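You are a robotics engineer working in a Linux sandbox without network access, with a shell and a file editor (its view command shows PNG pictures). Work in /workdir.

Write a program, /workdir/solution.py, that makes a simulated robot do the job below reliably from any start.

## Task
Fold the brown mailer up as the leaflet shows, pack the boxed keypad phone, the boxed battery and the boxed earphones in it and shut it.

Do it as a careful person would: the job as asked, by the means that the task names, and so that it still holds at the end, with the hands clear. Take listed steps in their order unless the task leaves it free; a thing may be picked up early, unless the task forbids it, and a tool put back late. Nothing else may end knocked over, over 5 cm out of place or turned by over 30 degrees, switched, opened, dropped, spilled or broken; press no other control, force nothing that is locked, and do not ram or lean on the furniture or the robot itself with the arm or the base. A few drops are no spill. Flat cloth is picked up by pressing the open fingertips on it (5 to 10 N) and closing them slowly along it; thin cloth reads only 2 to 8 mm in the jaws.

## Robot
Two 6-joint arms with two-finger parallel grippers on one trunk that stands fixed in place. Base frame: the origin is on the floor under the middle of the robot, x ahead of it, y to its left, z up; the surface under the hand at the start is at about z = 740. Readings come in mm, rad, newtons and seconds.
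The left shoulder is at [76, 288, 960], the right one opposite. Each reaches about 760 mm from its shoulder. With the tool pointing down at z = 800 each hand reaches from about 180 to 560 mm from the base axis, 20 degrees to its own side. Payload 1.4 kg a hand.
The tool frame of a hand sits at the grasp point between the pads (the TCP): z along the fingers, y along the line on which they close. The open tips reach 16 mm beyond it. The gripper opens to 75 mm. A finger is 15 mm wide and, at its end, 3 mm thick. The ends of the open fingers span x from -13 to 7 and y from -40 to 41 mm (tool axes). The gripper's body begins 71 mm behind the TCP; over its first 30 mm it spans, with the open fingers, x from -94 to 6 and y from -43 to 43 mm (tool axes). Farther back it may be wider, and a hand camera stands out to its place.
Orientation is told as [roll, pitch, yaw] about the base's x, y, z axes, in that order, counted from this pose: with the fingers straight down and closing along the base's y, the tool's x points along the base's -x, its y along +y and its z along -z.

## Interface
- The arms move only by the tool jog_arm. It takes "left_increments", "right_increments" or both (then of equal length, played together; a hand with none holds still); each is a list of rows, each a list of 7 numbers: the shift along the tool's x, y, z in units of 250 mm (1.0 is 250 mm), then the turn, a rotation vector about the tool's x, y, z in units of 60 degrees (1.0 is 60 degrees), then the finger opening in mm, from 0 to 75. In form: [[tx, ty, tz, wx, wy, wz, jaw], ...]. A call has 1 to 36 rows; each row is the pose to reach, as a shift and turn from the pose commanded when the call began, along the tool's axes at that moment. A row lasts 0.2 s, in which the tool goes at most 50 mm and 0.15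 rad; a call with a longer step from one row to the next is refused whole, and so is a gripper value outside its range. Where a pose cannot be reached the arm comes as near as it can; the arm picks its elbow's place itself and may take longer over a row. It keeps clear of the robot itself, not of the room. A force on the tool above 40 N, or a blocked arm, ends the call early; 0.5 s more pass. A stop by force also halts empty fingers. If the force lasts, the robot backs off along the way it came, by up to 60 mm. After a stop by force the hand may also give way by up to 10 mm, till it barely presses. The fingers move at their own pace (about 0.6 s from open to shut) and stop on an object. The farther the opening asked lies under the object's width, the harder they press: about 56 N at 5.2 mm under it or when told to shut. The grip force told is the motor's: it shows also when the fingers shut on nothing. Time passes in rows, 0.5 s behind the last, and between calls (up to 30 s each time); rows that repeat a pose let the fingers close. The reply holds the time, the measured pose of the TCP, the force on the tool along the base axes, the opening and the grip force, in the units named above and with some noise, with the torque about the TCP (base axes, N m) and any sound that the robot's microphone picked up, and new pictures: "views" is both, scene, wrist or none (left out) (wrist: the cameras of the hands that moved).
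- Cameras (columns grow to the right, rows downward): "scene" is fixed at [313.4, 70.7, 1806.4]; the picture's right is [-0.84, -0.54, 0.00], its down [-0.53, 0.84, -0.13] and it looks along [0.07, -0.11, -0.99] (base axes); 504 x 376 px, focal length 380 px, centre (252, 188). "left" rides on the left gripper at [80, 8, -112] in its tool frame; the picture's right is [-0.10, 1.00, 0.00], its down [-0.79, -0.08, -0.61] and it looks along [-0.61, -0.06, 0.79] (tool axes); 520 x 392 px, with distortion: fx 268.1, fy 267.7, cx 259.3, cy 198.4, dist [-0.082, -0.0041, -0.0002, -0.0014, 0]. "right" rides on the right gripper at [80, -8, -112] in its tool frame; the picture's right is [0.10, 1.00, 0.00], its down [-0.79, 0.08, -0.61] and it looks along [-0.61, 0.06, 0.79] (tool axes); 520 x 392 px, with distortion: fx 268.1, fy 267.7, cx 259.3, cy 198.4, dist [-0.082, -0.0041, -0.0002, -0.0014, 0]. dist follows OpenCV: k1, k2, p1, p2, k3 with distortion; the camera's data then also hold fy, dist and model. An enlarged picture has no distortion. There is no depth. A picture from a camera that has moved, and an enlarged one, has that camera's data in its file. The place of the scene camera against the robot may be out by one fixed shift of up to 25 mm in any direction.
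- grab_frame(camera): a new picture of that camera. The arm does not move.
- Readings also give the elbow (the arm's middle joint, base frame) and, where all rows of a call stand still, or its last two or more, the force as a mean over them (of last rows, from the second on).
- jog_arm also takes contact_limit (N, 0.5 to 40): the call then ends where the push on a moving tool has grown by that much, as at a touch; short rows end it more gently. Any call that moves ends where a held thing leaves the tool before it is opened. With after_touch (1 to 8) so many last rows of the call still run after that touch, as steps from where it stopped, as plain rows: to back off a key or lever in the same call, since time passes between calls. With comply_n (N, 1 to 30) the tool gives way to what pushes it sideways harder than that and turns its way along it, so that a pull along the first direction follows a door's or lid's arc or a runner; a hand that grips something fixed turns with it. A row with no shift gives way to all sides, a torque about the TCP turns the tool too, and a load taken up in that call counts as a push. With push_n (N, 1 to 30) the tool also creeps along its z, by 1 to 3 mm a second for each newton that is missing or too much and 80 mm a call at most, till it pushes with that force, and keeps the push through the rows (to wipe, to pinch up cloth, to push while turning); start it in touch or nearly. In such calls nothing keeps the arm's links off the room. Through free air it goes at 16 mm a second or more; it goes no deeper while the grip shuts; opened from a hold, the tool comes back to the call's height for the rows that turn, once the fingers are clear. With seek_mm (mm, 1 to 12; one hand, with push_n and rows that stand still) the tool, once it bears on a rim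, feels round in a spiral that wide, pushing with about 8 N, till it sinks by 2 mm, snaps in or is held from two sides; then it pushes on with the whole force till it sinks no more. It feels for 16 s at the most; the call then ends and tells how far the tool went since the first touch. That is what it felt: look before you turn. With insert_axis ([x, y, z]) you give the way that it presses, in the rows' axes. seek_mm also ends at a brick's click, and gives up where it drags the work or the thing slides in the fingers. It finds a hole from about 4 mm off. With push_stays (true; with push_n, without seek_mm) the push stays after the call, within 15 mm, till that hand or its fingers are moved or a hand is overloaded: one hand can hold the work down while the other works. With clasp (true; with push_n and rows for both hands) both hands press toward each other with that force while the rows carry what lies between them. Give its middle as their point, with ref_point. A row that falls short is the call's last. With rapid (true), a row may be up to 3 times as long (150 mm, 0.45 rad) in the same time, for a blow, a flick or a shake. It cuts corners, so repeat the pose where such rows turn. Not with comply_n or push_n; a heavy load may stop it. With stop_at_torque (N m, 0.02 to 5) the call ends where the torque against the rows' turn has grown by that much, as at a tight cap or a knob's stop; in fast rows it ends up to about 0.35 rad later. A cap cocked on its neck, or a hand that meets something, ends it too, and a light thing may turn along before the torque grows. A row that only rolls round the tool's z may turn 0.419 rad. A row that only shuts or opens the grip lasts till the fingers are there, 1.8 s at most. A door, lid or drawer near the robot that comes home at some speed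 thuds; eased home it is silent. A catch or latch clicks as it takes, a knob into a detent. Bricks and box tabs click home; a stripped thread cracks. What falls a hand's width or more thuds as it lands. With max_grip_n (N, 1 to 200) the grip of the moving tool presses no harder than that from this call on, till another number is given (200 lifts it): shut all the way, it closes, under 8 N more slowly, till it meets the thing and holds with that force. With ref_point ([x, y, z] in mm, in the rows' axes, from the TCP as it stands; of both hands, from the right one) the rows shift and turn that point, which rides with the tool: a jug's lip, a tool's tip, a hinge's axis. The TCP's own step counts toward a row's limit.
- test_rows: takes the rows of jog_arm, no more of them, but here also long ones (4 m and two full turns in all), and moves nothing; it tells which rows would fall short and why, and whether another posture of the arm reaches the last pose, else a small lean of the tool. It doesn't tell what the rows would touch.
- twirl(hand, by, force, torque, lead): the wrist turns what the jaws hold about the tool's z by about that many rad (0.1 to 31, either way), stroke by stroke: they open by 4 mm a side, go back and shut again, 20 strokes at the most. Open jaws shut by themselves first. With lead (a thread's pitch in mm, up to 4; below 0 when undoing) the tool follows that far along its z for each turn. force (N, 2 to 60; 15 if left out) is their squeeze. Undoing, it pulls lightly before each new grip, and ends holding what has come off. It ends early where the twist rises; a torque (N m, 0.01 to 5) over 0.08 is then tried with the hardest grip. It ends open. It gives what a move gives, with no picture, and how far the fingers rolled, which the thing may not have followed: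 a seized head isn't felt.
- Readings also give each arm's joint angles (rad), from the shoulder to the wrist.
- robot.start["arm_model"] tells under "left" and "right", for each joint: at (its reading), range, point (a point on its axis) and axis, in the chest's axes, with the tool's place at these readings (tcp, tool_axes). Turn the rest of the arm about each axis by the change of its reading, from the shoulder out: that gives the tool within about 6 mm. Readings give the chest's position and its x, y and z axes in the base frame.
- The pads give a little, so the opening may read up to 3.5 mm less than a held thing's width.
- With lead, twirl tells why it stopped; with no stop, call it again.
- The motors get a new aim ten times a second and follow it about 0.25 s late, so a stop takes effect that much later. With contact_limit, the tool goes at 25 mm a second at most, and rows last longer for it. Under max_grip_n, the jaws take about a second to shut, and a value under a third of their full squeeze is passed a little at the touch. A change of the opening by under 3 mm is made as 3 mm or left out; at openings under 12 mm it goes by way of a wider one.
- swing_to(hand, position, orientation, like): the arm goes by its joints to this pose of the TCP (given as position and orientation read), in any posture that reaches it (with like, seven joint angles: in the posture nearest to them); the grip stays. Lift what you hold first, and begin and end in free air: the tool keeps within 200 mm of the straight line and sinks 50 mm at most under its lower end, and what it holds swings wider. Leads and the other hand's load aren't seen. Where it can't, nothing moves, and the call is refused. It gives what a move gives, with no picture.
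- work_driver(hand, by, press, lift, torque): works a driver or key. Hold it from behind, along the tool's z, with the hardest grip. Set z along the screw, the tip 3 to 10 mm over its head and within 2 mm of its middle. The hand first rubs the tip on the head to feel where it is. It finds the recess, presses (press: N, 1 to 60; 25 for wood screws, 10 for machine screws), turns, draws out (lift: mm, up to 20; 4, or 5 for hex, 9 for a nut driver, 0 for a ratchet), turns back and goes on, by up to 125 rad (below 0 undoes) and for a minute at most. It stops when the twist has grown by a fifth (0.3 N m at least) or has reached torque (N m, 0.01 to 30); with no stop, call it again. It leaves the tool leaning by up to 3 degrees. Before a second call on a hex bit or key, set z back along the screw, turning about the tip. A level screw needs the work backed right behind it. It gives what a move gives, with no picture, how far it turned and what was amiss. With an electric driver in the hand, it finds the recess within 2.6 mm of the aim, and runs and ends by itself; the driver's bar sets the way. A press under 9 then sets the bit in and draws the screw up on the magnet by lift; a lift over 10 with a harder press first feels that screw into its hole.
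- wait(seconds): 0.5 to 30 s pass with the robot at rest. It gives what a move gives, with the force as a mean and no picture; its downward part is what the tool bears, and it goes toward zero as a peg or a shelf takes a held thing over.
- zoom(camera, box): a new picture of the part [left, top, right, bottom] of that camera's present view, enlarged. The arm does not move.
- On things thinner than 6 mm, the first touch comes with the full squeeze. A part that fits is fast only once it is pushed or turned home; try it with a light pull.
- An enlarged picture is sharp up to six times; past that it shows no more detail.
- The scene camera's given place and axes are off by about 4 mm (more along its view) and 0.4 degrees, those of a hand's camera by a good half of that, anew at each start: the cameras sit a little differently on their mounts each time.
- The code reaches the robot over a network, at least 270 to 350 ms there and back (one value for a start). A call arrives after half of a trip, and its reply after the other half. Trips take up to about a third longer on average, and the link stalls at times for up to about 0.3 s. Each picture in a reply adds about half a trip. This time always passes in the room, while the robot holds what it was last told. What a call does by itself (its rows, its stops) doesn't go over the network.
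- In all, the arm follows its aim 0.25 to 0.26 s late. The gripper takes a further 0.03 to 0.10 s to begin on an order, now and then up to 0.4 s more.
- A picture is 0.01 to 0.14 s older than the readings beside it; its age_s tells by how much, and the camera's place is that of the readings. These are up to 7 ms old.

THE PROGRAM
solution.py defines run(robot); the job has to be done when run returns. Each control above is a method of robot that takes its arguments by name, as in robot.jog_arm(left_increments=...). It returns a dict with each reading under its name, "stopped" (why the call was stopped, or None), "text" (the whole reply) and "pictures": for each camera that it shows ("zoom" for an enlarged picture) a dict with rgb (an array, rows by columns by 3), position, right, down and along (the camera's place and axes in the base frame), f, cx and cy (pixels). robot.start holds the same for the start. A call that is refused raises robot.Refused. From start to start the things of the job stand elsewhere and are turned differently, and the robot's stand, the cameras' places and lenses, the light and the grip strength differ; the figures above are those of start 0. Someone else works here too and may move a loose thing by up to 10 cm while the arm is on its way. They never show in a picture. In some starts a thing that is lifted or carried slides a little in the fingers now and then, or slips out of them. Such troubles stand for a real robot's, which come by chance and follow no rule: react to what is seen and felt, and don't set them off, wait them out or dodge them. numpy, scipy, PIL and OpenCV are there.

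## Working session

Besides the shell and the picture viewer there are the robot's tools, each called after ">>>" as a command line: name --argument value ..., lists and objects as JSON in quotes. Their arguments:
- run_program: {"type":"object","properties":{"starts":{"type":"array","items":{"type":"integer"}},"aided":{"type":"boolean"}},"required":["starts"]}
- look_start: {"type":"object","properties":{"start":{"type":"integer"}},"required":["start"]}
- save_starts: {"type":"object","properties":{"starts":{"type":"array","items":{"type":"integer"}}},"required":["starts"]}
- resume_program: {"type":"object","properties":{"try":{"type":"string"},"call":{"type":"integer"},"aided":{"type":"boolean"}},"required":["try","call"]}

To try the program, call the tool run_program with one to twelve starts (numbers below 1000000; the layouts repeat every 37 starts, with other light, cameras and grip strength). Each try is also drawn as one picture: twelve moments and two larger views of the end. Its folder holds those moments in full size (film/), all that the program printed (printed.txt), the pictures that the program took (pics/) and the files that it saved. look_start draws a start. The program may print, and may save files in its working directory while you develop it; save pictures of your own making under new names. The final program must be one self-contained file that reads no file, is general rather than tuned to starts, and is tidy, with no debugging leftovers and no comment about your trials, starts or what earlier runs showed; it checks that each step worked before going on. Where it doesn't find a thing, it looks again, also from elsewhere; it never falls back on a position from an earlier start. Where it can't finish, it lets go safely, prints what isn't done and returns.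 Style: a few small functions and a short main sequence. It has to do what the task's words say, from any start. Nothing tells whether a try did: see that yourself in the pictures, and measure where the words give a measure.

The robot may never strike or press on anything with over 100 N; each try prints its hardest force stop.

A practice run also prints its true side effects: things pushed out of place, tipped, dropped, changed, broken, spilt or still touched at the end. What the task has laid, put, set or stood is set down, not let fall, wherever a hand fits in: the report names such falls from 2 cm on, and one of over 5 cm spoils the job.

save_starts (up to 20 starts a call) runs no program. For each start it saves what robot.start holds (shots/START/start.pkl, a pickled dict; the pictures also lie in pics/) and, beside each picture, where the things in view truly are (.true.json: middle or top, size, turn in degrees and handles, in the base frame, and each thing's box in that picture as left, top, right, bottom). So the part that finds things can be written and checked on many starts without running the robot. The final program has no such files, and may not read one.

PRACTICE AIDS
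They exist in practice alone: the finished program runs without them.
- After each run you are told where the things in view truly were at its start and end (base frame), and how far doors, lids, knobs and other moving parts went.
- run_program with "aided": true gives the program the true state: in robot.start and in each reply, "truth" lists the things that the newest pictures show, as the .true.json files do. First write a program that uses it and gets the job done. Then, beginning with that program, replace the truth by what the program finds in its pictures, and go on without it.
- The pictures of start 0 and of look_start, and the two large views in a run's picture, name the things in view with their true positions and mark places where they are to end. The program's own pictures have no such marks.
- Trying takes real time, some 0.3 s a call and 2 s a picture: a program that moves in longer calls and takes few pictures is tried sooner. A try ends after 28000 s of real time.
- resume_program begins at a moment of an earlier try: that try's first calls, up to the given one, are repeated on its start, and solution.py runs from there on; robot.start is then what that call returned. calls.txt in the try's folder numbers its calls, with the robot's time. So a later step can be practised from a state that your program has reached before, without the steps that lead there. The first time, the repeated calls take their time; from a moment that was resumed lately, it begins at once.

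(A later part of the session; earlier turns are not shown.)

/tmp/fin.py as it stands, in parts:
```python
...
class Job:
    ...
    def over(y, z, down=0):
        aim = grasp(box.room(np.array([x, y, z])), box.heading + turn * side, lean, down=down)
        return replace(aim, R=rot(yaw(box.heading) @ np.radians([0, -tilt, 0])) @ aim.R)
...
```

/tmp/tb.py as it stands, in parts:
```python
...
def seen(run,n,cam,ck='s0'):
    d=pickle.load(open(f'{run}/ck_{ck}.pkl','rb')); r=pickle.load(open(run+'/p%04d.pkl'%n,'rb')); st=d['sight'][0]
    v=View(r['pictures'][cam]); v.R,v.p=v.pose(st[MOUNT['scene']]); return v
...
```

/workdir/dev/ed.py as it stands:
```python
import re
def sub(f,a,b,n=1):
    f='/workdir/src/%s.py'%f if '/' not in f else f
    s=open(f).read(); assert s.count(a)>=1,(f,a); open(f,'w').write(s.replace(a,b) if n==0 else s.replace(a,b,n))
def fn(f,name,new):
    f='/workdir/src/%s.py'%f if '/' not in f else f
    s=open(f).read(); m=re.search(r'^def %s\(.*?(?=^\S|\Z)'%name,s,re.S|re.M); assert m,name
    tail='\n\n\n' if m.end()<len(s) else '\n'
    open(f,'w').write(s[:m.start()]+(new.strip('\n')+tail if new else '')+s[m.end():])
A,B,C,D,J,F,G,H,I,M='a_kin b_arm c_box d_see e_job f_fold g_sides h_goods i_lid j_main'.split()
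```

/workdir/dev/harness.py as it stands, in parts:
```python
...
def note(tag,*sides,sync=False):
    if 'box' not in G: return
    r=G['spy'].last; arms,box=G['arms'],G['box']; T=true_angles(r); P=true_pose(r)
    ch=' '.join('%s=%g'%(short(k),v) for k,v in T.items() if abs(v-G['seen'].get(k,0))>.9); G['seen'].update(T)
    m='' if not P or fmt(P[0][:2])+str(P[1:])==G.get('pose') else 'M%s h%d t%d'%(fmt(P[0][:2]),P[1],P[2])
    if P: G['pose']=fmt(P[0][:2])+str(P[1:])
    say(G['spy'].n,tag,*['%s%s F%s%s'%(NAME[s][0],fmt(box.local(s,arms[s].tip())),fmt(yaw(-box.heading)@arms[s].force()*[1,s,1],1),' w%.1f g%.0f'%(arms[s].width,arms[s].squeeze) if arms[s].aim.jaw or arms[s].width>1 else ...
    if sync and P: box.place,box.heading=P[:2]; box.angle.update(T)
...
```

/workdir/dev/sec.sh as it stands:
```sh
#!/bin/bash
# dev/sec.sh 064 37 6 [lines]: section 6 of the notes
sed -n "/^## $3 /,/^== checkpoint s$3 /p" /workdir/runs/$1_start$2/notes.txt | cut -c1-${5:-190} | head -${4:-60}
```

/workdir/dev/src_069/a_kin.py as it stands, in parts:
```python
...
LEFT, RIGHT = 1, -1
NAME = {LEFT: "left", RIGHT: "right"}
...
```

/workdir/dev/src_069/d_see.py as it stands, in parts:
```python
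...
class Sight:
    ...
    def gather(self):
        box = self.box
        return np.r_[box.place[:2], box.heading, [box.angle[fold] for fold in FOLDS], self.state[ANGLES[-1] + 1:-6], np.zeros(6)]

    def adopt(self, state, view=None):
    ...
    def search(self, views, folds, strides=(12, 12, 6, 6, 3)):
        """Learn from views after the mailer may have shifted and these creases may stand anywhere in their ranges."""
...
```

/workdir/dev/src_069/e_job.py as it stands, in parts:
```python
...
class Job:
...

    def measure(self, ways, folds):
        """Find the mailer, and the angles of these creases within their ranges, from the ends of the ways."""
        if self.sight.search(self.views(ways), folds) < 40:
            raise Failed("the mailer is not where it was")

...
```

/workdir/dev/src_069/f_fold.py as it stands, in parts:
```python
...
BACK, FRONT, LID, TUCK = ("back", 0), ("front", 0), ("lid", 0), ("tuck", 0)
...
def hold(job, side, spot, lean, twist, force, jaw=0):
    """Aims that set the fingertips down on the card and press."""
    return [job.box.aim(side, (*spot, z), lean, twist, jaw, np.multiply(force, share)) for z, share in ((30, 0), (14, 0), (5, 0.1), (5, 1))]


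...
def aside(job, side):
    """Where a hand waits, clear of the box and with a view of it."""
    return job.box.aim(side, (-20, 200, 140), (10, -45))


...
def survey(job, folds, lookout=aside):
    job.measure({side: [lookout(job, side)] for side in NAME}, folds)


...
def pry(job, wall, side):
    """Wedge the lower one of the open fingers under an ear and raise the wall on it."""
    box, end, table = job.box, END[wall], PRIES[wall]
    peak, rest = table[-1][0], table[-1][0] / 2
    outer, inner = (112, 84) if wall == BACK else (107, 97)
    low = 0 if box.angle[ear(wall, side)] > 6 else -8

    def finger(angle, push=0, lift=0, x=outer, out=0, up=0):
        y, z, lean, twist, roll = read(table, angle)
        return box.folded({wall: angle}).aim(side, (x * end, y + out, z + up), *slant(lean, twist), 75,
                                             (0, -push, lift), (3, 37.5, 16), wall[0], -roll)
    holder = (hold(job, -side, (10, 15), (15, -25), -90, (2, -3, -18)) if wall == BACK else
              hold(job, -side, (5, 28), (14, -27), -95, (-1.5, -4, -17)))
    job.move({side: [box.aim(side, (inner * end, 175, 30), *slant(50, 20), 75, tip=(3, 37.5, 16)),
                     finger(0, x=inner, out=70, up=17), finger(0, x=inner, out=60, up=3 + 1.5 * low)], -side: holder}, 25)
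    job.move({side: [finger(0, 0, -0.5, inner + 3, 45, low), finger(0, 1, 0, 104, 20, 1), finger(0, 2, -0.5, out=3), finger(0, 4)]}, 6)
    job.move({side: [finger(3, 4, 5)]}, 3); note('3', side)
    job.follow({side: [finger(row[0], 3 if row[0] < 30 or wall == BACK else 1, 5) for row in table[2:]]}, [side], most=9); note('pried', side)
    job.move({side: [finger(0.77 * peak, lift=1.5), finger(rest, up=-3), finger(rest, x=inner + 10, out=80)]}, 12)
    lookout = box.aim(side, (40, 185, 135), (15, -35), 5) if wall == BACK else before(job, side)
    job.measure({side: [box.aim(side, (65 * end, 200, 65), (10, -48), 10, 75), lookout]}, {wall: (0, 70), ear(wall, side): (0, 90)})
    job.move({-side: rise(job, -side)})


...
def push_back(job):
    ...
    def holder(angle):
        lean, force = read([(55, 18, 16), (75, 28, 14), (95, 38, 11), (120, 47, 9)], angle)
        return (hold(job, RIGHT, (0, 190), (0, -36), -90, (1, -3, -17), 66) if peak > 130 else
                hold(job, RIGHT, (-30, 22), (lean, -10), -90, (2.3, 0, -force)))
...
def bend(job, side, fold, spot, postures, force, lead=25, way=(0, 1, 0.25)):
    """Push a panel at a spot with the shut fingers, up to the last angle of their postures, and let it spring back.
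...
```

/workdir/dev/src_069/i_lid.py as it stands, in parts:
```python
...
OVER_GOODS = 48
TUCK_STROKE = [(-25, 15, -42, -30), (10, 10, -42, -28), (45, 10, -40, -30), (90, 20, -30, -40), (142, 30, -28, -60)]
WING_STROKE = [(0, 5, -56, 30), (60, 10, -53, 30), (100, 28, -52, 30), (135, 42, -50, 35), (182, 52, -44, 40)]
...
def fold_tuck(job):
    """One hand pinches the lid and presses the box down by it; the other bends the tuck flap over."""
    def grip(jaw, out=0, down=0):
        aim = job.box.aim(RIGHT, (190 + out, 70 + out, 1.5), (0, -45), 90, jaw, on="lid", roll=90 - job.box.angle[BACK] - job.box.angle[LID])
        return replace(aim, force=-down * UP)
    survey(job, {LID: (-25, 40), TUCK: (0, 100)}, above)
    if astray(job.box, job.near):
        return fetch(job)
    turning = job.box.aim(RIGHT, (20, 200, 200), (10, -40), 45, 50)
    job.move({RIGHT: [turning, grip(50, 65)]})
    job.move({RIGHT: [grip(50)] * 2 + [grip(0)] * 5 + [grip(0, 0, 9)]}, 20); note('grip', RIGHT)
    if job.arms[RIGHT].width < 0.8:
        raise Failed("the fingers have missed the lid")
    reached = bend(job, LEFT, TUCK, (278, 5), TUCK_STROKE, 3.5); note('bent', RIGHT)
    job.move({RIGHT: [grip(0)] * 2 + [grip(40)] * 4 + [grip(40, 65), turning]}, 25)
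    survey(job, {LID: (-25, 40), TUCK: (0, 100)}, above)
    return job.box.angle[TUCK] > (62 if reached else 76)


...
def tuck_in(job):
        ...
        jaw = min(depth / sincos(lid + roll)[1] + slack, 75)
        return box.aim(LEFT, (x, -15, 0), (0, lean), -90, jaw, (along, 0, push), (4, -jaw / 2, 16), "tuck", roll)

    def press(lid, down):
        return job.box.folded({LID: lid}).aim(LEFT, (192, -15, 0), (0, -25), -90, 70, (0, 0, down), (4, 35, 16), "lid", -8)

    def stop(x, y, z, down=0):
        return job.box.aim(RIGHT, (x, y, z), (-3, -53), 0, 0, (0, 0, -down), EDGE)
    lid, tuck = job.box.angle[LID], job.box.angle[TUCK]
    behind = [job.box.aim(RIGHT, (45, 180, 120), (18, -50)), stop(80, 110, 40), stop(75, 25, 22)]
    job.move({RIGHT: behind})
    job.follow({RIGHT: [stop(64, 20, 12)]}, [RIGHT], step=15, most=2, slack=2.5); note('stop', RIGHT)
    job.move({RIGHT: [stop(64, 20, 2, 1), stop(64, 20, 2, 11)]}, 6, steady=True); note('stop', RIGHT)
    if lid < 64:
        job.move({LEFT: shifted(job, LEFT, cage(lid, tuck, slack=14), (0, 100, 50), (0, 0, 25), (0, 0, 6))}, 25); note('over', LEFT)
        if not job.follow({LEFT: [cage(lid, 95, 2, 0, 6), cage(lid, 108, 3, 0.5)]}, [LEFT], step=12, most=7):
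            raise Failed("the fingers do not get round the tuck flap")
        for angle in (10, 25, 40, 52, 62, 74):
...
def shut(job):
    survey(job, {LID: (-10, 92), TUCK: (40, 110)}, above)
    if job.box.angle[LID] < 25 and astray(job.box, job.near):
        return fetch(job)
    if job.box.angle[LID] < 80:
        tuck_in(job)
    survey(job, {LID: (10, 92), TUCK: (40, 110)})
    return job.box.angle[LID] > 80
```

```bash
cd /workdir; python dev/replay.py 069:64 3 255 304 lr fro 2>&1 | cut -c1-230 | awk 'NR%2==1' ; echo; python dev/replay.py 069:61 3 160 210 lr fro 2>&1 | cut -c1-230| awk 'NR%3==1'
```

```text
255 l aim(-51 201 140) f(0.0 0.0 0.0) tip(-51 200 135) F(-0.6 1.6 0.8) w0 | r aim(-10 170 110) f(0.0 -0.0 0.0) tip(-9 170 107) F(-0.6 0.4 0.9) w0 | fro=None M(489 -65) 3 t0
257 l aim(-104 65 29) f(1.1 -0.0 0.8) tip(-105 63 24) F(-3.3 5.9 7.3) w0 | r aim(30 25 5) f(-1.0 -3.0 -16.0) tip(25 19 3) F(-1.0 -2.2 -15.5) w0 | fro=45.4 M(489 -65) 3 t0
259 l aim(-98 65 33) f(-0.1 2.3 4.6) tip(-93 65 35) F(-1.3 3.5 5.4) w0 | r aim(30 25 5) f(-1.1 -3.0 -16.0) tip(25 19 3) F(-1.1 -2.2 -15.4) w0 | fro=58.8 M(489 -65) 3 t0
261 l aim(-91 65 38) f(-1.6 3.9 7.8) tip(-88 64 41) F(-2.2 4.4 7.2) w0 | r aim(30 25 5) f(-1.2 -3.0 -16.0) tip(24 19 3) F(-1.5 -2.1 -15.3) w0 | fro=65.7 M(489 -65) 3 t0
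263 l aim(-75 65 44) f(-0.1 2.4 4.3) tip(-80 70 42) F(0.9 1.2 2.7) w0 | r aim(30 25 5) f(-1.4 -3.0 -16.0) tip(24 19 3) F(-1.4 -2.2 -15.4) w0 | fro=74.1 M(489 -65) 3 t0
265 l aim(-69 65 45) f(1.5 -0.4 -1.4) tip(-75 71 42) F(2.2 -1.5 -2.4) w0 | r aim(30 25 5) f(-1.4 -3.0 -16.0) tip(24 19 3) F(-1.4 -2.2 -15.3) w0 | fro=83.0 M(489 -65) 3 t0
267 l aim(-69 65 45) f(3.1 -2.5 -3.1) tip(-67 66 42) F(1.8 -1.1 -1.0) w0 | r aim(30 25 5) f(-1.4 -3.0 -16.0) tip(24 19 3) F(-1.4 -2.2 -15.4) w0 | fro=90.1 M(489 -65) 3 t0
269 l aim(-62 65 46) f(2.2 -1.5 -3.4) tip(-68 68 41) F(2.7 -1.5 -2.8) w0 | r aim(30 25 5) f(-1.4 -3.0 -16.0) tip(24 19 3) F(-1.4 -2.2 -15.3) w0 | fro=93.1 M(489 -65) 3 t0
271 l aim(-62 65 46) f(2.8 -1.6 -2.0) tip(-67 69 42) F(3.2 -1.5 -1.4) w0 | r aim(30 25 5) f(-1.4 -3.0 -16.0) tip(25 19 3) F(-1.4 -2.1 -15.3) w0 | fro=93.1 M(489 -65) 3 t0
273 l aim(-54 65 45) f(3.8 -2.5 -3.3) tip(-68 70 42) F(6.0 -3.7 -5.5) w0 | r aim(30 25 5) f(-1.2 -3.0 -16.0) tip(25 19 3) F(-1.0 -2.3 -15.4) w0 | fro=93.2 M(489 -65) 3 t0
275 l aim(-54 65 45) f(6.4 -4.2 -5.0) tip(-56 70 42) F(6.4 -4.7 -5.1) w0 | r aim(30 25 5) f(-1.2 -3.0 -16.0) tip(28 21 3) F(-1.7 -2.5 -14.8) w0 | fro=93.2 M(496 -66) 0 t0
277 l aim(-40 65 39) f(4.6 -5.2 -5.5) tip(-48 67 42) F(5.8 -6.4 -7.6) w0 | r aim(30 25 5) f(-1.0 -3.0 -14.9) tip(32 24 3) F(-2.1 -2.6 -13.1) w0 | fro=93.3 M(503 -68) -3 t0
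279 l aim(-40 65 39) f(5.6 -5.9 -7.5) tip(-47 68 42) F(6.8 -7.1 -9.9) w0 | r aim(30 25 5) f(-1.0 -3.0 -14.9) tip(32 24 3) F(-2.1 -2.6 -13.1) w0 | fro=93.3 M(503 -68) -3 t0
281 l aim(-33 65 36) f(4.6 -5.6 -7.6) tip(-48 68 42) F(6.7 -7.5 -11.3) w0 | r aim(30 25 5) f(-0.8 -3.0 -13.8) tip(33 24 4) F(-1.9 -2.8 -12.3) w0 | fro=93.3 M(503 -68) -3 t0
283 l aim(-33 65 36) f(5.1 -5.1 -8.3) tip(-47 68 42) F(7.4 -7.4 -12.6) w0 | r aim(30 25 5) f(-0.8 -3.0 -13.8) tip(33 25 4) F(-2.0 -2.7 -12.1) w0 | fro=93.3 M(504 -68) -3 t0
285 l aim(-29 65 31) f(5.5 -4.8 -7.5) tip(-26 65 40) F(6.2 -6.5 -10.5) w0 | r aim(30 25 5) f(-0.7 -3.0 -11.9) tip(38 29 4) F(-3.0 -3.2 -9.6) w0 | fro=93.3 M(515 -74) -9 t0
287 l aim(-29 65 31) f(4.4 -4.9 -8.8) tip(-26 65 40) F(5.2 -6.6 -12.0) w0 | r aim(30 25 5) f(-0.7 -3.0 -11.9) tip(38 29 4) F(-3.0 -3.2 -9.5) w0 | fro=93.3 M(515 -74) -9 t0
289 l aim(-24 65 27) f(4.0 -4.8 -8.2) tip(-26 64 39) F(6.4 -7.6 -14.3) w0 | r aim(30 25 5) f(-0.6 -3.0 -10.0) tip(39 29 5) F(-2.6 -3.4 -7.9) w0 | fro=93.3 M(515 -74) -9 t0
291 l aim(-24 65 27) f(3.9 -4.7 -9.2) tip(-26 64 39) F(6.2 -7.6 -15.0) w0 | r aim(30 25 5) f(-0.6 -3.0 -10.0) tip(39 29 5) F(-2.5 -3.4 -7.9) w0 | fro=93.3 M(515 -74) -9 t0
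293 l aim(-21 65 22) f(3.4 -4.5 -9.2) tip(-25 64 38) F(7.1 -8.9 -17.8) w0 | r aim(30 25 5) f(-0.4 -3.0 -9.5) tip(40 29 5) F(-2.5 -3.3 -7.3) w0 | fro=93.4 M(515 -74) -9 t0
295 l aim(-21 65 22) f(3.7 -4.4 -9.4) tip(-25 64 38) F(7.1 -8.5 -17.6) w0 | r aim(30 25 5) f(-0.4 -3.0 -9.5) tip(40 29 5) F(-2.4 -3.3 -7.3) w0 | fro=93.4 M(515 -74) -9 t0
297 l aim(-19 65 16) f(3.5 -4.4 -9.2) tip(-16 60 35) F(6.8 -8.1 -17.2) w0 | r aim(30 25 5) f(-0.2 -3.0 -9.0) tip(41 30 6) F(-2.6 -3.6 -6.8) w0 | fro=93.4 M(521 -77) -11 t0
299 l aim(-19 65 16) f(3.6 -4.2 -9.5) tip(-16 60 35) F(6.7 -7.8 -17.2) w0 | r aim(30 25 5) f(-0.2 -3.0 -9.0) tip(41 30 5) F(-2.7 -3.5 -6.6) w0 | fro=93.4 M(521 -78) -11 t0
301 l aim(-17 65 10) f(2.9 -4.1 -9.5) tip(-16 60 34) F(7.4 -9.2 -20.0) w0 | r aim(30 25 5) f(-0.1 -3.0 -9.0) tip(41 30 5) F(-2.6 -3.5 -6.6) w0 | fro=93.4 M(521 -78) -11 t0
303 l aim(-17 65 10) f(3.6 -4.2 -9.5) tip(-16 60 34) F(8.0 -9.3 -19.9) w0 | r aim(30 25 5) f(-0.1 -3.0 -9.0) tip(41 30 5) F(-2.6 -3.5 -6.6) w0 | fro=93.4 M(521 -78) -11 t0

160 l aim(-51 200 140) f(0.0 0.0 0.0) tip(-50 200 140) F(-0.4 -0.1 -0.1) w0 | r aim(-10 170 110) f(0.0 -0.0 0.0) tip(-8 171 105) F(0.4 0.3 1.4) w0 | fro=None M(457 27) -1 t0
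163 l aim(-102 65 30) f(2.6 0.0 1.3) tip(-96 66 35) F(2.9 -1.5 -1.3) w0 | r aim(30 25 5) f(-1.1 -3.0 -16.0) tip(24 24 4) F(0.4 -3.4 -17.0) w0 | fro=53.7 M(457 27) -1 t0
166 l aim(-96 65 35) f(5.2 -2.9 -2.8) tip(-90 66 38) F(3.7 -2.6 -2.5) w0 | r aim(30 25 5) f(-1.2 -3.0 -16.0) tip(24 25 4) F(0.2 -3.4 -17.0) w0 | fro=61.0 M(458 27) -1 t0
169 l aim(-79 65 43) f(3.5 -2.7 -2.5) tip(-84 68 39) F(2.9 -2.3 -1.1) w0 | r aim(30 25 5) f(-1.4 -3.0 -16.0) tip(24 24 4) F(-0.2 -3.1 -16.8) w0 | fro=71.1 M(458 27) -2 t0
172 l aim(-72 65 45) f(3.0 -3.0 -2.6) tip(-74 69 42) F(3.0 -3.5 -2.2) w0 | r aim(30 25 5) f(-1.4 -3.0 -16.0) tip(24 25 4) F(-0.2 -3.2 -16.9) w0 | fro=82.5 M(458 27) -2 t0
175 l aim(-57 65 45) f(1.2 -3.2 -3.3) tip(-66 68 42) F(2.0 -3.6 -3.5) w0 | r aim(30 25 5) f(-1.3 -3.0 -16.0) tip(24 24 4) F(-0.2 -3.1 -16.8) w0 | fro=95.1 M(458 27) -2 t0
178 l aim(-57 65 45) f(3.9 -4.5 -4.4) tip(-65 67 42) F(4.6 -4.8 -4.8) w0 | r aim(30 25 5) f(-1.3 -3.0 -16.0) tip(24 24 4) F(-0.2 -3.2 -16.8) w0 | fro=95.6 M(458 27) -2 t0
181 l aim(-42 65 40) f(4.4 -5.7 -7.8) tip(-52 66 45) F(5.9 -7.2 -11.2) w0 | r aim(30 25 5) f(-1.0 -3.0 -15.1) tip(25 25 6) F(0.7 -3.6 -16.9) w0 | fro=109.5 M(458 27) -2 t2
184 l aim(-42 65 40) f(4.6 -4.8 -8.8) tip(-44 66 43) F(5.0 -5.4 -10.0) w0 | r aim(30 25 5) f(-1.0 -3.0 -15.1) tip(25 25 6) F(0.8 -3.7 -17.1) w0 | fro=116.7 M(458 27) -2 t2
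187 l aim(-34 65 37) f(2.8 -0.2 -1.3) tip(-35 63 35) F(2.9 0.6 -0.5) w0 | r aim(30 25 5) f(-0.9 -3.0 -14.3) tip(26 24 4) F(0.2 -3.2 -15.0) w0 | fro=122.9 M(459 27) -2 t0
190 l aim(-30 65 32) f(2.9 0.5 -1.2) tip(-25 62 36) F(2.8 0.6 -2.2) w0 | r aim(30 25 5) f(-0.7 -3.0 -12.3) tip(27 24 5) F(0.3 -3.1 -13.0) w0 | fro=131.7 M(460 28) -2 t0
193 l aim(-25 65 28) f(3.4 0.3 -3.3) tip(-23 63 33) F(4.2 -0.4 -5.7) w0 | r aim(30 25 5) f(-0.6 -3.0 -10.4) tip(27 24 5) F(0.4 -3.1 -11.1) w0 | fro=136.0 M(460 28) -3 t0
196 l aim(-22 65 22) f(4.7 -1.2 -9.1) tip(-19 63 28) F(5.5 -1.8 -11.6) w0 | r aim(30 25 5) f(-0.4 -3.0 -9.7) tip(28 24 6) F(0.9 -3.4 -10.7) w0 | fro=143.8 M(460 28) -3 t0
199 l aim(-19 65 17) f(3.9 -1.4 -9.9) tip(-18 62 24) F(5.5 -2.6 -13.9) w0 | r aim(30 25 5) f(-0.2 -3.0 -9.0) tip(28 24 6) F(1.0 -3.3 -10.0) w0 | fro=147.9 M(460 28) -3 t0
202 l aim(-19 65 17) f(3.8 -2.1 -10.1) tip(-18 62 24) F(5.5 -3.3 -14.0) w0 | r aim(30 25 5) f(-0.2 -3.0 -9.0) tip(28 24 6) F(1.1 -3.3 -10.0) w0 | fro=148.5 M(460 28) -3 t0
205 l aim(-17 65 11) f(3.4 -2.1 -10.2) tip(-14 61 18) F(4.8 -3.0 -13.7) w0 | r aim(30 25 5) f(-0.1 -3.0 -9.0) tip(28 23 6) F(1.1 -3.3 -10.0) w0 | fro=158.3 M(460 28) -3 t0
208 l aim(-16 65 4) f(3.2 -2.3 -10.3) tip(-14 60 16) F(6.1 -4.5 -16.9) w0 | r aim(30 25 5) f(-0.0 -3.0 -9.0) tip(28 24 6) F(1.3 -3.5 -10.1) w0 | fro=160.0 M(460 28) -3 t0
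```

```bash
cd /workdir; for d in runs/06[2-9]_start*; do s=$(sed -n "/^## 3 /,/^== checkpoint s3 /p" $d/notes.txt | grep -E "pried|peak|see 1[0-9][0-9] .*fe[LR]=|see [0-9]+ .*fro=[0-9.]+/[0-9].*fe" | sed -E 's/.*(pried|peak|see)/\1/' | awk '{o=$1; for(i=2;i<=NF;i++) if($i ~ /^(fro|feL|feR)=/) o=o" "$i; printf "%s; ", o}' | cut -c1-230); [ -n "$s" ] && echo "$(basename $d | sed 's/_start/:/') $s"; done | sed 's/pried/P/g; s/peak/K/g; s/see/S/g' | cut -c1-200
```

```text
064:37 S feL=15.1/16.3; P feL=41.7 fro=65.9; S fro=33.7/35.4 feL=20.2/21.3; K feL=-74.7 fro=160 feR=-74.7; 
064:38 S feL=13.5/14.8; P feL=26.9 fro=76.1; S fro=38.3/38.3 feL=14.5/16.7; K feL=-70.8 fro=158.9 feR=-70.8; 
064:42 S feL=13.8/15.0; P feL=17.1 fro=78; S fro=38.9/37.7 feL=13.9/16.9; K feL=-75.1 fro=160.1 feR=-76.1; 
064:45 S feL=14.0/15.2; P feL=44.7 fro=69.9; S fro=46.8/35.6 feL=15.2/24.0; 
064:46 S feL=13.4/14.3; P feL=42.9 fro=72.4; S fro=48.9/38.1 feL=11.7/22.3; K feL=-69.2 fro=158.4 feR=-69.2; 
064:49 S feL=13.8/14.9; P feL=44.3 fro=71.5; S fro=37.9/35.3 feL=20.0/23.3; K feL=-70.8 fro=158.9 feR=-70.8; 
064:54 S feL=14.9/15.6; P feL=30 fro=71.3; S fro=32.7/34.4 feL=16.8/17.5; K feL=-69.3 fro=158.4 feR=-69.3; 
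064:57 S feL=10.3/11.7; P feL=43 fro=70.8; S fro=45.6/37.0 feL=14.8/22.4; K feL=-72.7 fro=159.5 feR=-72.7; 
064:68 S feL=16.6/18.1; P feL=41.2 fro=67.1; S fro=34.5/34.3 feL=18.3/20.4; K feL=-61.6 fro=156.1 feR=-61.6; 
064:71 S feL=14.4/15.7; P feL=35.6 fro=68.1; S fro=34.2/34.6 feL=15.6/17.6; K feL=-70 fro=158.7 feR=-70; 
066:40 S feL=14.8/15.7; P feL=26.4 fro=74.9; S fro=36.1/37.7 feL=17.3/17.6; K feL=-42.7 fro=150.8 feR=-42.7; 
066:41 S feL=13.9/14.8; P feL=47.3 fro=63.2; S fro=32.4/34.0 feL=24.8/25.5; K feL=-73.5 fro=159.7 feR=-73.5; 
066:43 S feL=13.3/14.7; P feL=38.5 fro=73.9; S fro=36.4/37.9 feL=19.2/19.9; K feL=-69.4 fro=158.4 feR=-69.4; 
066:47 S feL=12.9/14.1; P feL=45.5 fro=67.2; S fro=30.5/32.0 feL=22.8/23.5; K feL=-73.4 fro=159.7 feR=-73.4; 
066:48 S feL=13.6/14.8; P feL=43.6 fro=71.8; S fro=35.1/36.9 feL=22.5/23.0; K feL=-70.1 fro=158.7 feR=-70.1; 
066:51 S feL=12.0/12.9; P feL=43.9 fro=66.2; S fro=30.5/32.2 feL=21.9/22.5; K feL=-72.2 fro=159.3 feR=-72.2; 
066:55 P feL=45.4 fro=69.8; S fro=34.4/36.0 feL=23.6/24.2; K feL=-69 fro=158.1 feR=-69; 
066:58 S feL=12.8/13.9; P feL=47.8 fro=68.8; S fro=31.4/33.0 feL=23.9/24.7; K feL=-72.6 fro=159.4 feR=-72.6; 
066:59 S feL=13.9/14.9; P feL=37.5 fro=67.2; S fro=31.4/33.0 feL=17.8/18.6; K feL=-74.5 fro=159.9 feR=-74.5; 
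066:70 S feL=13.9/14.8; P feL=45.3 fro=69; S fro=34.2/35.6 feL=23.2/24.1; K feL=-73.4 fro=159.6 feR=-73.4; 
068:2 S feL=12.3/13.3; P feL=26.5 fro=73; S fro=34.3/35.9 feL=14.9/15.4; K feL=-72.4 fro=159.1 feR=-72.4; 
068:24 P feL=44.7 fro=70.2; S fro=33.4/34.9 feL=23.2/23.8; K feL=-72.7 fro=159.4 feR=-72.7; K fro=81.4 feR=-39 feL=-37.5; S fro=113.6/81.3 feL=-10.4/-37.4 feR=-6.7/None; 
068:34 S feL=14.0/15.1; P feL=29.3 fro=70.8; S fro=32.7/34.2 feL=16.6/17.0; K feL=-70.9 fro=158.8 feR=-70.9; 
068:41 S feL=12.9/13.8; P feL=32.5 fro=71.3; S fro=32.9/34.2 feL=15.3/15.8; K feL=-71.1 fro=159 feR=-71.1; 
068:43 S feL=13.7/14.9; P feL=30.3 fro=74.6; S fro=36.5/38.1 feL=16.1/16.8; K feL=-28.1 fro=147.2 feR=-27.9; 
068:44 S feL=12.2/13.3; P fro=73.6; S fro=35.1/36.6 feL=14.9/15.5; K feL=-67.5 fro=157.9 feR=-67.5; 
068:48 S feL=13.1/14.0; P feL=32.1 fro=71.5; S fro=34.2/35.7 feL=15.6/16.0; K feL=-70.7 fro=158.9 feR=-70.7; 
068:49 S feL=13.8/14.9; P feL=34 fro=73; S fro=34.0/35.5 feL=16.3/16.8; K feL=-71.8 fro=159.2 feR=-71.8; 
068:93 S feL=13.3/15.4; P feL=17.5 fro=81.9; S fro=39.2/40.8 feL=16.7/17.3; K feL=-73.3 fro=159.5 feR=-73.3; 
069:100 S feL=12.4/13.5; P feL=45.8 fro=70.8; S fro=32.4/34.0 feL=23.4/23.8; K feL=-74.3 fro=160 feR=-74.7; 
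069:130 S feL=13.4/15.3; P feL=40.1 fro=72.5; S fro=36.6/38.1 feL=20.2/21.0; K feL=-73.1 fro=159.3 feR=-73.1; K feL=-74.1 feR=-74.1; 
069:61 S feL=14.9/15.5; P feL=47.5 fro=71.2; S fro=34.6/35.9 feL=24.5/25.1; K feL=-74.9 fro=160 feR=-74.9; 
069:64 P feL=71.3 fro=0.9; S fro=1.1/0.0 feL=0.0/None; P feL=62.1 fro=75.5; S fro=39.6/40.6 feL=33.0/47.9; K feL=45.7 fro=93.4; K feL=43.8; S fro=51.2/54.1 feL=44.3/43.8 feR=0.3/0.7; K fro=90.4 feL=42
069:66 P feL=46.7 fro=70.2; S fro=32.6/34.0 feL=24.0/24.6; K feL=-67.4 fro=157.9 feR=-67.4; 
069:78 S feL=11.9/13.3; P feL=26.7 fro=72.3; S fro=34.1/35.5 feL=14.9/15.4; K feL=-72.9 fro=159.5 feR=-72.9; 
069:82 P feL=46.7 fro=71.2; S fro=33.4/34.9 feL=24.4/24.7; K feL=-74.1 fro=159.9 feR=-74.9; 
069:88 S feL=12.6/14.0; P fro=62.3 feR=-0.6; S fro=28.8/30.2 feL=15.3/16.0; K feL=-71.8 fro=159.2 feR=-71.8; K feL=-73.2 feR=-73.2; 
069:91 S feL=12.2/13.1; P feL=28.3 fro=73.9; S fro=36.1/37.8 feL=15.2/15.3; K feL=-70.1 fro=158.4 feR=-70.1; 
069:96 P feL=25.9 fro=74.2; S fro=34.8/36.5 feL=14.2/14.5; K feL=-72.4 fro=159.3 feR=-72.4; sed: can't read runs/062_start24/notes.txt: No such file or directory
```

```bash
cd /workdir; cat dry; cat dev/x23.py; cat src/g_sides.py
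```

```text
#!/usr/bin/env python
import sys; sys.path.insert(0,'/workdir/dev')
from dry import *
checkpoint=lambda n:None
true_angles=lambda r:{}
import builtins,dry as _d; _d.checkpoint=checkpoint
exec(compile(open('/workdir/dev/%s.py'%sys.argv[1]).read(),'x','exec'))
o=dict(a.split('=') for a in sys.argv[2:])
box=Mailer(*eval(o.get('at','440,18,-3.9')))
box.angle.update(globals().get('ASSUME',{}))
arms=DryArms(box)
PEAK={}; CAMS=[]
def EXPECT(s,f,r):
    if s.box.angle[f]>75: return s.box.angle[f]
    pk=max([a[2][f] for a in s.arms.all]); return max(np.interp(pk,[0,8,14,37,64,125,160,172],[0,0,3,14,26,66,86,92]),0) if pk>s.box.angle[f] else s.box.angle[f]
class DrySight:
    def __getattr__(s,k): return lambda *a,**k:300
class DryJob(Job):
    def __init__(s): s.arms=arms; s.box=box; s.sight=DrySight(); s.scene=None
    def look(s,ways): s.move(ways); return 500
    def move(s,ways,step=40,**k): s.arms.move(ways,step)
    def follow(s,ways,*a,**k): s.arms.move(ways,9); return True
    def measure(s,ways,folds): s.move(ways); s.box.angle.update({f:EXPECT(s,f,r) for f,r in folds.items()}); s.arms.state=dict(s.box.angle); CAMS.extend(camview(s.box,k,w[-1]) for k,w in ways.items() if 'cam' in o)
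    def overview(s,*a): return None
    def views(s,ways): s.move(ways); CAMS.extend(camview(s.box,k,w[-1]) for k,w in list(ways.items())[:1] if 'cam' in o); return [None]
job=DryJob()
def fake_goods(job,k):
    import pickle,json
    job.find_table(View(pickle.load(open(f'/workdir/shots/{k}/start.pkl','rb'))['pictures']['scene'])); job.goods=goods()
    T={t['name'].split()[-1]:t for t in json.load(open(f'/workdir/shots/{k}/pics/000_scene.true.json'))['things']}
    for g in job.goods: g.place=np.r_[T[g.name]['centre'][:2],TABLE]; g.heading=T[g.name]['yaw']; g.misfit=0
    def seen(job,g,v,h=0):
        job.arms[1].width=job.arms[-1].width=g.size[1]-2
        if h: g.place=job.box.place.copy()
        return True
    _d.seen_in=seen
    return T
if 'PRE' in globals(): PRE(job)
globals()[o.get('f','main')](job)
for k,rec,_ in arms.out:
    if rec: print(k,*[t for v,t in rec.values()])
print('rows',arms.rowcount,'aims',len(arms.all))
if 'show' in o: arms.show(eval(o['show']+','),**({'views':eval(o['views'])} if 'views' in o else {}),scale=float(o.get('scale',.8)))
if 'cam' in o: mont(CAMS,'/workdir/dev/a.png',4)
def main(job):
    b=job.box; fake_goods(job,int(o.get('k',0))); print(*[(fmt(g.place[:2]),g.heading) for g in (job.flat,job.far,job.near)])
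    if 'tab' in o: _d.TAB.append(job.table); print('table',job.table.heading,job.table.middle)
    def at(g): b.place=g.place+np.r_[OFF[:2],0]; b.heading=g.heading+OFF[2]
    P=int(o.get('p',1))
    at(job.flat); job.move({s:[aside(job,s)] for s in NAME}); nudge(job,Mailer(*b.place[:2]+5,b.heading)); at(job.flat); job.move({s:[aside(job,s)] for s in NAME}); job.move({-P:[gate(job,-P)]})
    job.move({-P: hold(job, -P, (30, 48), (14, -22), -90, (0, -3, -17))}, 25); scrape(job,P,'back ear',83,149.5,48)
    b.angle[ear(BACK,P)]=12; pry(job,BACK,P)
    if P<0: job.move({LEFT:[gate(job,LEFT)]}); job.move({s:[aside(job,s)] for s in NAME})
    at(job.middle); job.move({RIGHT:[gate(job,RIGHT)]}); b.angle[BACK]=26; push_back(job); b.angle[BACK]=55; push_back(job); b.angle[BACK]=85
    job.move({s:[before(job,s)] for s in NAME}); nudge(job,job.far)
    at(job.far); job.move({s:[before(job,s)] for s in NAME}); job.move({-P:[gate(job,-P)]}); b.angle[ear(FRONT,P)]=12; pry(job,FRONT,P)
    if P<0: job.move({LEFT:[gate(job,LEFT)]}); job.move({s:[aside(job,s)] for s in NAME})
    job.move({RIGHT:[gate(job,RIGHT)]}); b.angle[FRONT]=36; push_front(job); b.angle[FRONT]=90
    if 'short' in o: return
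    at(job.near)
    for s in NAME:
        b.angle.update({ear(BACK,s):-14,ear(FRONT,s):-36}); hold_front(job,-s); b.angle[BACK]=80
        for wall, below, postures in EAR_STROKES: bend(job, s, ear(wall, s), (74 * END[wall], 139), postures, 1.5, 25 + 5 * END[wall])
        let_go(job,-s); job.move({s:[aside(job,s)] for s in NAME})
    for s in NAME:
        hold_front(job,-s); b.angle[BACK]=80; square_back(job,s); lift_side(job,s); b.angle.update({('outer',s):24,('rim',s):5}); roll_side(job,s); lock_side(job,s); b.angle.update({('rim',s):80,('inner',s):99}); let_go(job,-s); job.move({s:[aside(job,s)] for s in NAME}); press_rim(job,s); job.move({s:[aside(job,s)] for s in NAME})
    b.angle[TUCK]=0; job.measure=lambda w,f:job.move(w); fold_tuck(job); b.angle[TUCK]=76
    for s in NAME: fold_wing(job,s); b.angle['wing',s]=86
    at(job.near); job.move({s:[above(job,s)] for s in NAME}); tuck_in(job)
import os
OFF=eval(os.environ.get('OFF','0,0,0'))


# ---------------------------------------------------------------- the double side walls

def rolled(job, side, outer, curl):
    """The mailer with a side's outer wall at an angle and its two further creases curled by so much in all."""
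    rim = min(0.7 * curl, 90)
    return job.box.folded({("outer", side): outer, ("rim", side): rim, ("inner", side): curl - rim})


def lift_side(job, side):
    """Bend a side flap off the table by the friction of one pad on its cut edge."""
    def pad(angle, out=0, push=0, lift=0, z=0.5):
        box = rolled(job, side, angle, min(angle, 20))
        return box.aim(side, (-30, 229 + out, z), (angle / 3, -8 - angle / 3), 0, 56, (0, -push, lift), (1, 28, 16), "inner")
    job.move({side: [pad(0, 8, z=50), pad(0, 8, z=8)]}, 25)
    job.move({side: [pad(0, 8, 0, -1), pad(0, 8, 0, -3), pad(0, 8, 0, -3), pad(0, 3, 1, -2), pad(0, 0, 2, -2)]
              + [pad(0, 0, 7, lift) for lift in np.arange(-2, 1.1, 0.5)]
              + [pad(angle, 0, push, 1.2) for angle, push in ((3, 6), (10, 5), (20, 4), (35, 3), (60, 2.5))]}, 4); note('lifted', side, -side)
    job.move({side: [pad(45, 0, 1, 0.5), pad(30, 3), pad(25, 25)]}, 10)
    job.measure({side: [aside(job, side)]}, {("outer", side): (0, 60), ("rim", side): (0, 15)})


def square_back(job, side):
    """Nudge the back wall upright, till its ears stand on the floor."""
    def finger(angle, push=0, y=122):
        return job.box.folded({BACK: angle}).aim(side, (175, y, -4), (6, -64), -20, 0, (0, 0, push), EDGE, "back")
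    rest = job.box.angle[BACK]
    job.move({side: [finger(rest - 10, y=175)]})
    job.move({side: [finger(rest - 10)]}, 20)
    job.follow({side: [finger(rest + 3, 0.5), finger(99, 1.5)]}, [side], most=3); note('square', side, -side)
    job.move({side: [finger(85), finger(85, y=185)]}, 15); note('off', side)
    job.box.angle[BACK] = 90


ROLL = [                                    # outer wall's angle, curl, finger's lean, jaw, push inward and down, its depth
    (70, 20, -55, 0, 1.2, -0.4, -1.5), (88, 25, -50, 0, 1.7, 0, -1.5), (90, 50, -40, 20, 1.8, 1.5, -1.5),
    (90, 75, -25, 60, 1.2, 2.5, -1.5), (90, 90, -15, 60, 0.8, 2.8, -1.5), (90, 95, -13, 55, 0.8, 2.8, -1.5),
    (90, 105, -8, 51.5, 0.5, 2.7, 0), (90, 120, -3, 47, 0.5, 2.4, 0), (90, 130, 0, 42, 0.5, 2.2, 0),
    (90, 140, 0, 37, 0.3, 1.8, 0), (90, 150, 0, 32, 0, 1.5, 0), (90, 160, 0, 27, 0, 1, 0)]


def roll_side(job, side):
    """Stand the outer wall up and curl the inner one down inside it with one finger.
    A wall that is already curled is stood up by the other finger."""
    def finger(outer, curl, lean, jaw, inward, down, z, y=214):
        aim = rolled(job, side, outer, curl).aim(side, (-22, y, z), (22, lean), 0, jaw, tip=(1, -jaw / 2, 16), on="inner")
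        return replace(aim, force=yaw(job.box.heading) @ [0, -inward * side, -down])

    def behind(outer, push=0, off=0):
        lean = np.interp(outer, [50, 92], [-56, -25])
        return rolled(job, side, outer, curl).aim(side, (-22, 146, -off), (22, lean), 0, 75, (0, 0, push), (1, 37.5, 16), "outer")
    rest, curl = job.box.angle["outer", side], job.box.angle["rim", side] + job.box.angle["inner", side]
    if curl < 40:
        job.move({side: shifted(job, side, finger(rest, 10, -45, 0, 0, 0, -18, 250), (0, 0, 45), (0, 0, 0))})
        job.move({side: [finger(rest, 10, -51, 0, 0, 0, -18)]}, 12); note('under', side)
        rows = [(rest + 15, 15, -53, 0, 0.7, -0.8, -6)] + ROLL
    else:
        job.move({side: shifted(job, side, behind(rest, off=12), (0, 60, 60), (0, 25, 15), (0, 0, 0))}, 20); note('again', side)
        job.follow({side: [behind(angle, 1.5) for angle in np.linspace(rest, 92, 4)]}, [side], step=15, most=5); note('stood', side)
        rows = [row for row in ROLL if row[1] >= min(curl - 10, 105)]
    for row in rows:
        job.follow({side: [finger(*row)]}, [side], step=15, most=5, slack=4 + (row[1] < 100))
        if row[1] in (25, 75, 90, 105, 130, 160) or curl > 40: note('%d %d' % row[:2], side)


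def pinch(job, side, jaw, down=0.5, z=22):
    return job.box.aim(side, (-21, 101 - max(jaw, 11) / 2, z), (22, 0), 0, jaw, (0, 0, -down))


def ease_in(job, side):
    """The jaws cannot open slowly, so the soft wrist wedges the double wall between them and eases off as they press down."""
    def wedge(force, down):
        about = yaw(job.box.heading) @ [side, 0, 0]
        aim = job.box.aim(side, (-21, 90.2, 20), (22, 0), 0, 13, (0, 0, -down), (1, -6.5, 16))
        return replace(aim, R=rot(about * np.radians(4 + 0.116 * force)) @ aim.R, torque=45 * force * about)
    for force in (16, 24, 32, 40):
        job.move({side: [wedge(force - 4, 0.15 * force)] + [wedge(force, 0.15 * force)] * 2}); note('wedge%d' % force, side)
        if job.arms[side].squeeze > 24 or job.arms.clicks >= 2:
            break
    job.move({side: [wedge(less, 11) for less in np.arange(force, 11, -3)]}); note('ease12', side)
    job.move({side: [wedge(less, 11) for less in np.arange(11, 3, -1.5)]}); note('ease4', side)
    job.move({side: [wedge(less, 11) for less in np.arange(3, -9, -1.5)]}); note('ease-8', side)


def slide_in(job, side):
    """Pinch the double wall hard, slacken the grip and slide down."""
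    job.move({side: [pinch(job, side, 0)] * 5}); note('hard', side)
    job.move({side: [pinch(job, side, 0, 2)] * 5}, max_grip_n=8); note('shut', side)
    job.move({side: [pinch(job, side, 0, 18)] * 3}); note('slid', side)


def lock_side(job, side):
    """Pinch the double wall, so that the inner foot slides out to the slots, and work its tabs into them."""
    job.move({side: [pinch(job, side, 20)] * 2 + [pinch(job, side, 14)] * 3}); note('14', side)
    for work in (ease_in, slide_in, ease_in):
        if job.arms.clicks >= 2:
            break
        job.move({side: [pinch(job, side, 14)] * 2 + [pinch(job, side, 7)] * 4}); note('7', side)
        job.move({side: [pinch(job, side, 13)] * 3}); note('13', side)
        work(job, side)
        eased = pinch(job, side, job.arms[side].aim.jaw, 2, job.box.local(side, job.arms[side].tip())[2] + 2)
        job.move({side: [eased] * 2}); note('eased', side)
        job.move({side: [replace(eased, jaw=14)] * 3}, max_grip_n=200); note('caged', side)
    job.move({side: [pinch(job, side, 20)] * 3 + [pinch(job, side, 20, 0, 90)]}); note('up', side)
    job.box.angle.update({("outer", side): 90, ("rim", side): 50, ("inner", side): 63, BACK: 87, FRONT: 88})


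def press_rim(job, side):
    """Press the double wall down by its rim."""
    def rim(z, down=0):
        return job.box.aim(side, (-12, 81, z), (22, -52), 0, 0, (0, 0, -down))
    job.move({side: [gate(job, side, 0), rim(90)]})
    job.move({side: [rim(73), rim(66, 1), rim(65, 14), rim(65, 14), rim(65, 14)]}, 10); note('on', side)
    job.move({side: [rim(67), rim(95), gate(job, side, 0)]})


def fold_side(job, side):
    """Raise a side's outer wall and roll its inner wall over the ears, till both tabs have clicked into the floor."""
    outer, rim, inner = (("outer", side), ("rim", side), ("inner", side))
    angle = job.box.angle
    survey(job, {outer: (0, 92)})
    if angle[outer] > 76:
        angle.update({outer: 90, rim: 80, inner: 99})
        press_rim(job, side)
        if job.arms.clicks >= 2:
            return True
        hold_front(job, -side)
        job.move({side: [gate(job, side, 0)] + [replace(pinch(job, side, 20, 0, z), jaw=36) for z in (90, 22)]}, 20); note('astride', side)
    else:
        if angle[outer] + angle[inner] > 10:
            survey(job, {outer: (0, 75), rim: (0, 60), inner: (0, 75)})
        job.arms.clicks = 0
        hold_front(job, -side)
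        square_back(job, side)
        for _ in range(4):
            if angle[outer] < 15:
                lift_side(job, side)
        if angle[outer] < 15:
            raise Failed("the side flap does not come off the table")
        roll_side(job, side)
    lock_side(job, side)
    let_go(job, -side)
```

```bash
cd /workdir/dev; cat > /tmp/e.py <<'E'
from ed import *
sub(F,'hold(job, RIGHT, (0, 190), (0, -36), -90, (1, -3, -17), 66)','hold(job, RIGHT, (0, 190), (11, -34), -72, (1, -3, -17), 66)')
sub(F,'> 6 else -8','> 6 else -12')
sub(I,'(45, 10, -40, -30), (90, 20, -30, -40),','(45, 10, -40, -30), (66, 15, -35, -35),\n               (90, 20, -30, -40),')
sub(I,'''    """One hand pinches the lid and presses the box down by it; the other bends the tuck flap over."""''',
'''    """One hand pinches the lid and presses the box down by it; the other bends the tuck flap over.
    The fresh crease is stiff and gives suddenly, so a short stroke breaks it first."""''')
sub(I,'''    reached = bend(job, LEFT, TUCK''','''    rest = job.box.angle[TUCK]
    if rest < 40:
        bend(job, LEFT, TUCK, (278, 5), TUCK_STROKE[:4], 3.5); note('broken', RIGHT)
    reached = bend(job, LEFT, TUCK''')
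sub(I,'return job.box.angle[TUCK] > (62 if reached else 76)','return job.box.angle[TUCK] > 62 and (reached or rest > 62)')
sub(I,'''    survey(job, {LID: (-10, 92), TUCK: (40, 110)}, above)''','''    survey(job, {LID: (-10, 92), TUCK: (55, 95)}, above)''')
sub(I,'''    lid, tuck = job.box.angle[LID], job.box.angle[TUCK]
''','''    lid, tuck = job.box.angle[LID], np.clip(job.box.angle[TUCK], 55, 85)
''')
sub(I,'''    survey(job, {LID: (10, 92), TUCK: (40, 110)})
''','''    job.measure({side: [aside(job, side)] for side in NAME}, {LID: (10, 92), TUCK: (40, 110)}, 200)
''')
sub(J,'''    def measure(self, ways, folds):
        """Find the mailer, and the angles of these creases within their ranges, from the ends of the ways."""
        if self.sight.search(self.views(ways), folds) < 40:
''','''    def measure(self, ways, folds, least=40):
        """Find the mailer, and the angles of these creases within their ranges, from the ends of the ways.
        At `least` so many points of its edges have to be seen."""
        views, believed = self.views(ways), self.sight.gather()
        if self.sight.search(views, folds) < least:
            self.sight.adopt(believed)
''')
E
PYTHONPATH=. python /tmp/e.py; cd ..; dev/sec.sh 069 66 14 40 200; dev/sec.sh 069 78 14 24 200; grep -n "def measure" -A8 dev/harness.py dev/*.py 2>/dev/null | grep -v solution_ | head -40
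```

```text
## 14 shutting the lid
600  see 391 (422.8 19.1) -1.4 /(419 22) -1 lid=-1.7/-1.3 tuc=58.0/49.9
604 stop r(64 20 12) F(2.0 -2.4 0.5) M(418 22) h-1 t0 
605 stop r(64 25 -0) F(0.7 -1.9 -10.6)  
606 over l(33 -17 210) F(0.1 0.2 0.3) w46.0 g0  tuc=56.7
619 10 l(11 -15 161) F(-0.8 0.5 0.7) w37.8 g0 r(64 24 -0) F(0.7 -1.8 -10.6) M(394 25) h-3 t0 lid=15.3 bac=91.2 tuc=60.2
624 25 l(-14 -15 142) F(-1.1 0.4 -0.9) w41.0 g0 r(64 24 -0) F(0.7 -1.8 -10.7) M(374 26) h-5 t0 lid=21.8
629 40 l(-34 -14 120) F(-1.2 -0.3 -2.0) w45.6 g0 r(64 24 -0) F(0.7 -1.8 -10.7) M(348 29) h-4 t0 lid=24.6
634 52 l(-38 -16 102) F(-2.1 0.0 -2.0) w45.6 g0 r(64 24 -0) F(0.7 -1.8 -10.7) M(344 29) h-3 t0 lid=35.1 wR=86.8
642 62 l(-43 -18 87) F(-2.7 0.1 -6.6) w45.2 g0 r(64 24 -0) F(0.7 -1.8 -10.7) M(340 29) h-4 t0 lid=49.8 wR=88.1
647 74 l(-47 -17 71) F(3.2 -2.7 -10.0) w45.6 g0 r(64 24 -0) F(0.6 -1.7 -10.6)  lid=85.6 tuc=53.7
648 open l(-16 -15 78) F(-1.0 0.1 -4.2) w69.4 g0 M(305 33) h-6 t0 
649 pressed l(-15 -14 76) F(4.8 -2.4 -15.7) w69.4 g0  
650 up l(-50 147 257) F(-0.5 0.6 2.3) w69.4 g0  lid=53.2 tuc=50.8
651  see 76 (350.3 30.7) 20.6 /(305 33) -6 lid=87.4/None tuc=91.0/None
   real 3534
== checkpoint s14 651 t=1295
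## 14 shutting the lid
577  see 402 (427.9 29.6) 0.9 /(425 27) 1 lid=0.8/-1.3 tuc=118.1/57.3
581 stop r(63 19 12) F(-0.2 0.4 0.4)  
582 stop r(63 22 -1) F(-0.1 -0.1 -10.6)  
583 over l(37 -19 183) F(-0.7 -0.3 -1.7) w48.9 g0 M(427 20) h0 t0 bac=91.2 tuc=64.9 lid=9
594 10 l(13 -16 162) F(-0.6 -0.2 0.3) w37.7 g0 r(63 22 -1) F(-0.2 0.0 -10.7) M(401 21) h1 t0 lid=13.6 tuc=56.5
599 25 l(-7 -15 144) F(-1.1 -0.2 -1.0) w40.6 g0 r(63 22 -1) F(-0.4 0.2 -10.7) M(386 22) h1 t0 lid=20.1
603 40 l(-30 -15 122) F(-0.8 -0.3 -1.1) w45.5 g0 r(63 22 -1) F(-0.4 0.2 -10.7) M(356 20) h5 t0 
610 52 l(-37 -16 104) F(-0.9 -0.5 -1.6) w45.5 g0 r(63 22 -1) F(-0.4 0.2 -10.7) M(330 18) h13 t0 lid=19.8
612 62 l(-42 -17 88) F(-0.1 -0.2 -1.6) w45.5 g0 r(63 22 -1) F(-0.4 0.2 -10.7) M(330 17) h13 t0 lid=32.7
619 74 l(-40 -17 74) F(-0.6 -2.0 -7.1) w45.2 g0 r(63 22 -1) F(-0.4 0.2 -10.7) M(329 17) h13 t0 lid=44.3 wR=87.9
620 open l(-20 -8 71) F(-0.9 -0.0 -2.3) w69.9 g0 M(273 16) h11 t0 lid=23.8 wR=85.7
621 pressed l(-23 0 46) F(-0.6 -0.1 -3.2) w69.9 g0 M(266 15) h10 t0 
622 up l(-50 149 256) F(-0.8 0.5 2.3) w70.2 g0  
623  see 9 (503.5 26.0) -29.5 /(266 15) 10 lid=91.0/22.9 tuc=91.0/None
623 TROUBLE the mailer is not where it was @shut:1603 survey:968 measure:749 l(-187 129 140) F(0.5 -0.4 0.1) r(14 215 140) F(0.3 1.3 0.9)  
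633  see 43 (721.4 57.3) 5.7 /(266 15) 10 
633 found 43 (721.4 57.3) 5.7  
633 TROUBLE the mailer is not to be found @find_again:860 l(-421 318 161) F(0.0 -0.3 -1.2) r(-488 341 160) F(0.1 -0.0 -0.3)  
643  see 38 (721.6 54.6) 5.4 /(266 15) 10 
643 found 38 (721.6 54.6) 5.4  
643 TROUBLE the mailer is not to be found @find_again:860 l(-423 318 161) F(-0.0 -0.6 -1.0) r(-486 341 161) F(-0.0 -0.2 -0.3)  
653  see 38 (720.9 57.9) 5.6 /(266 15) 10 
653 found 38 (720.9 57.9) 5.6  
--
--
```

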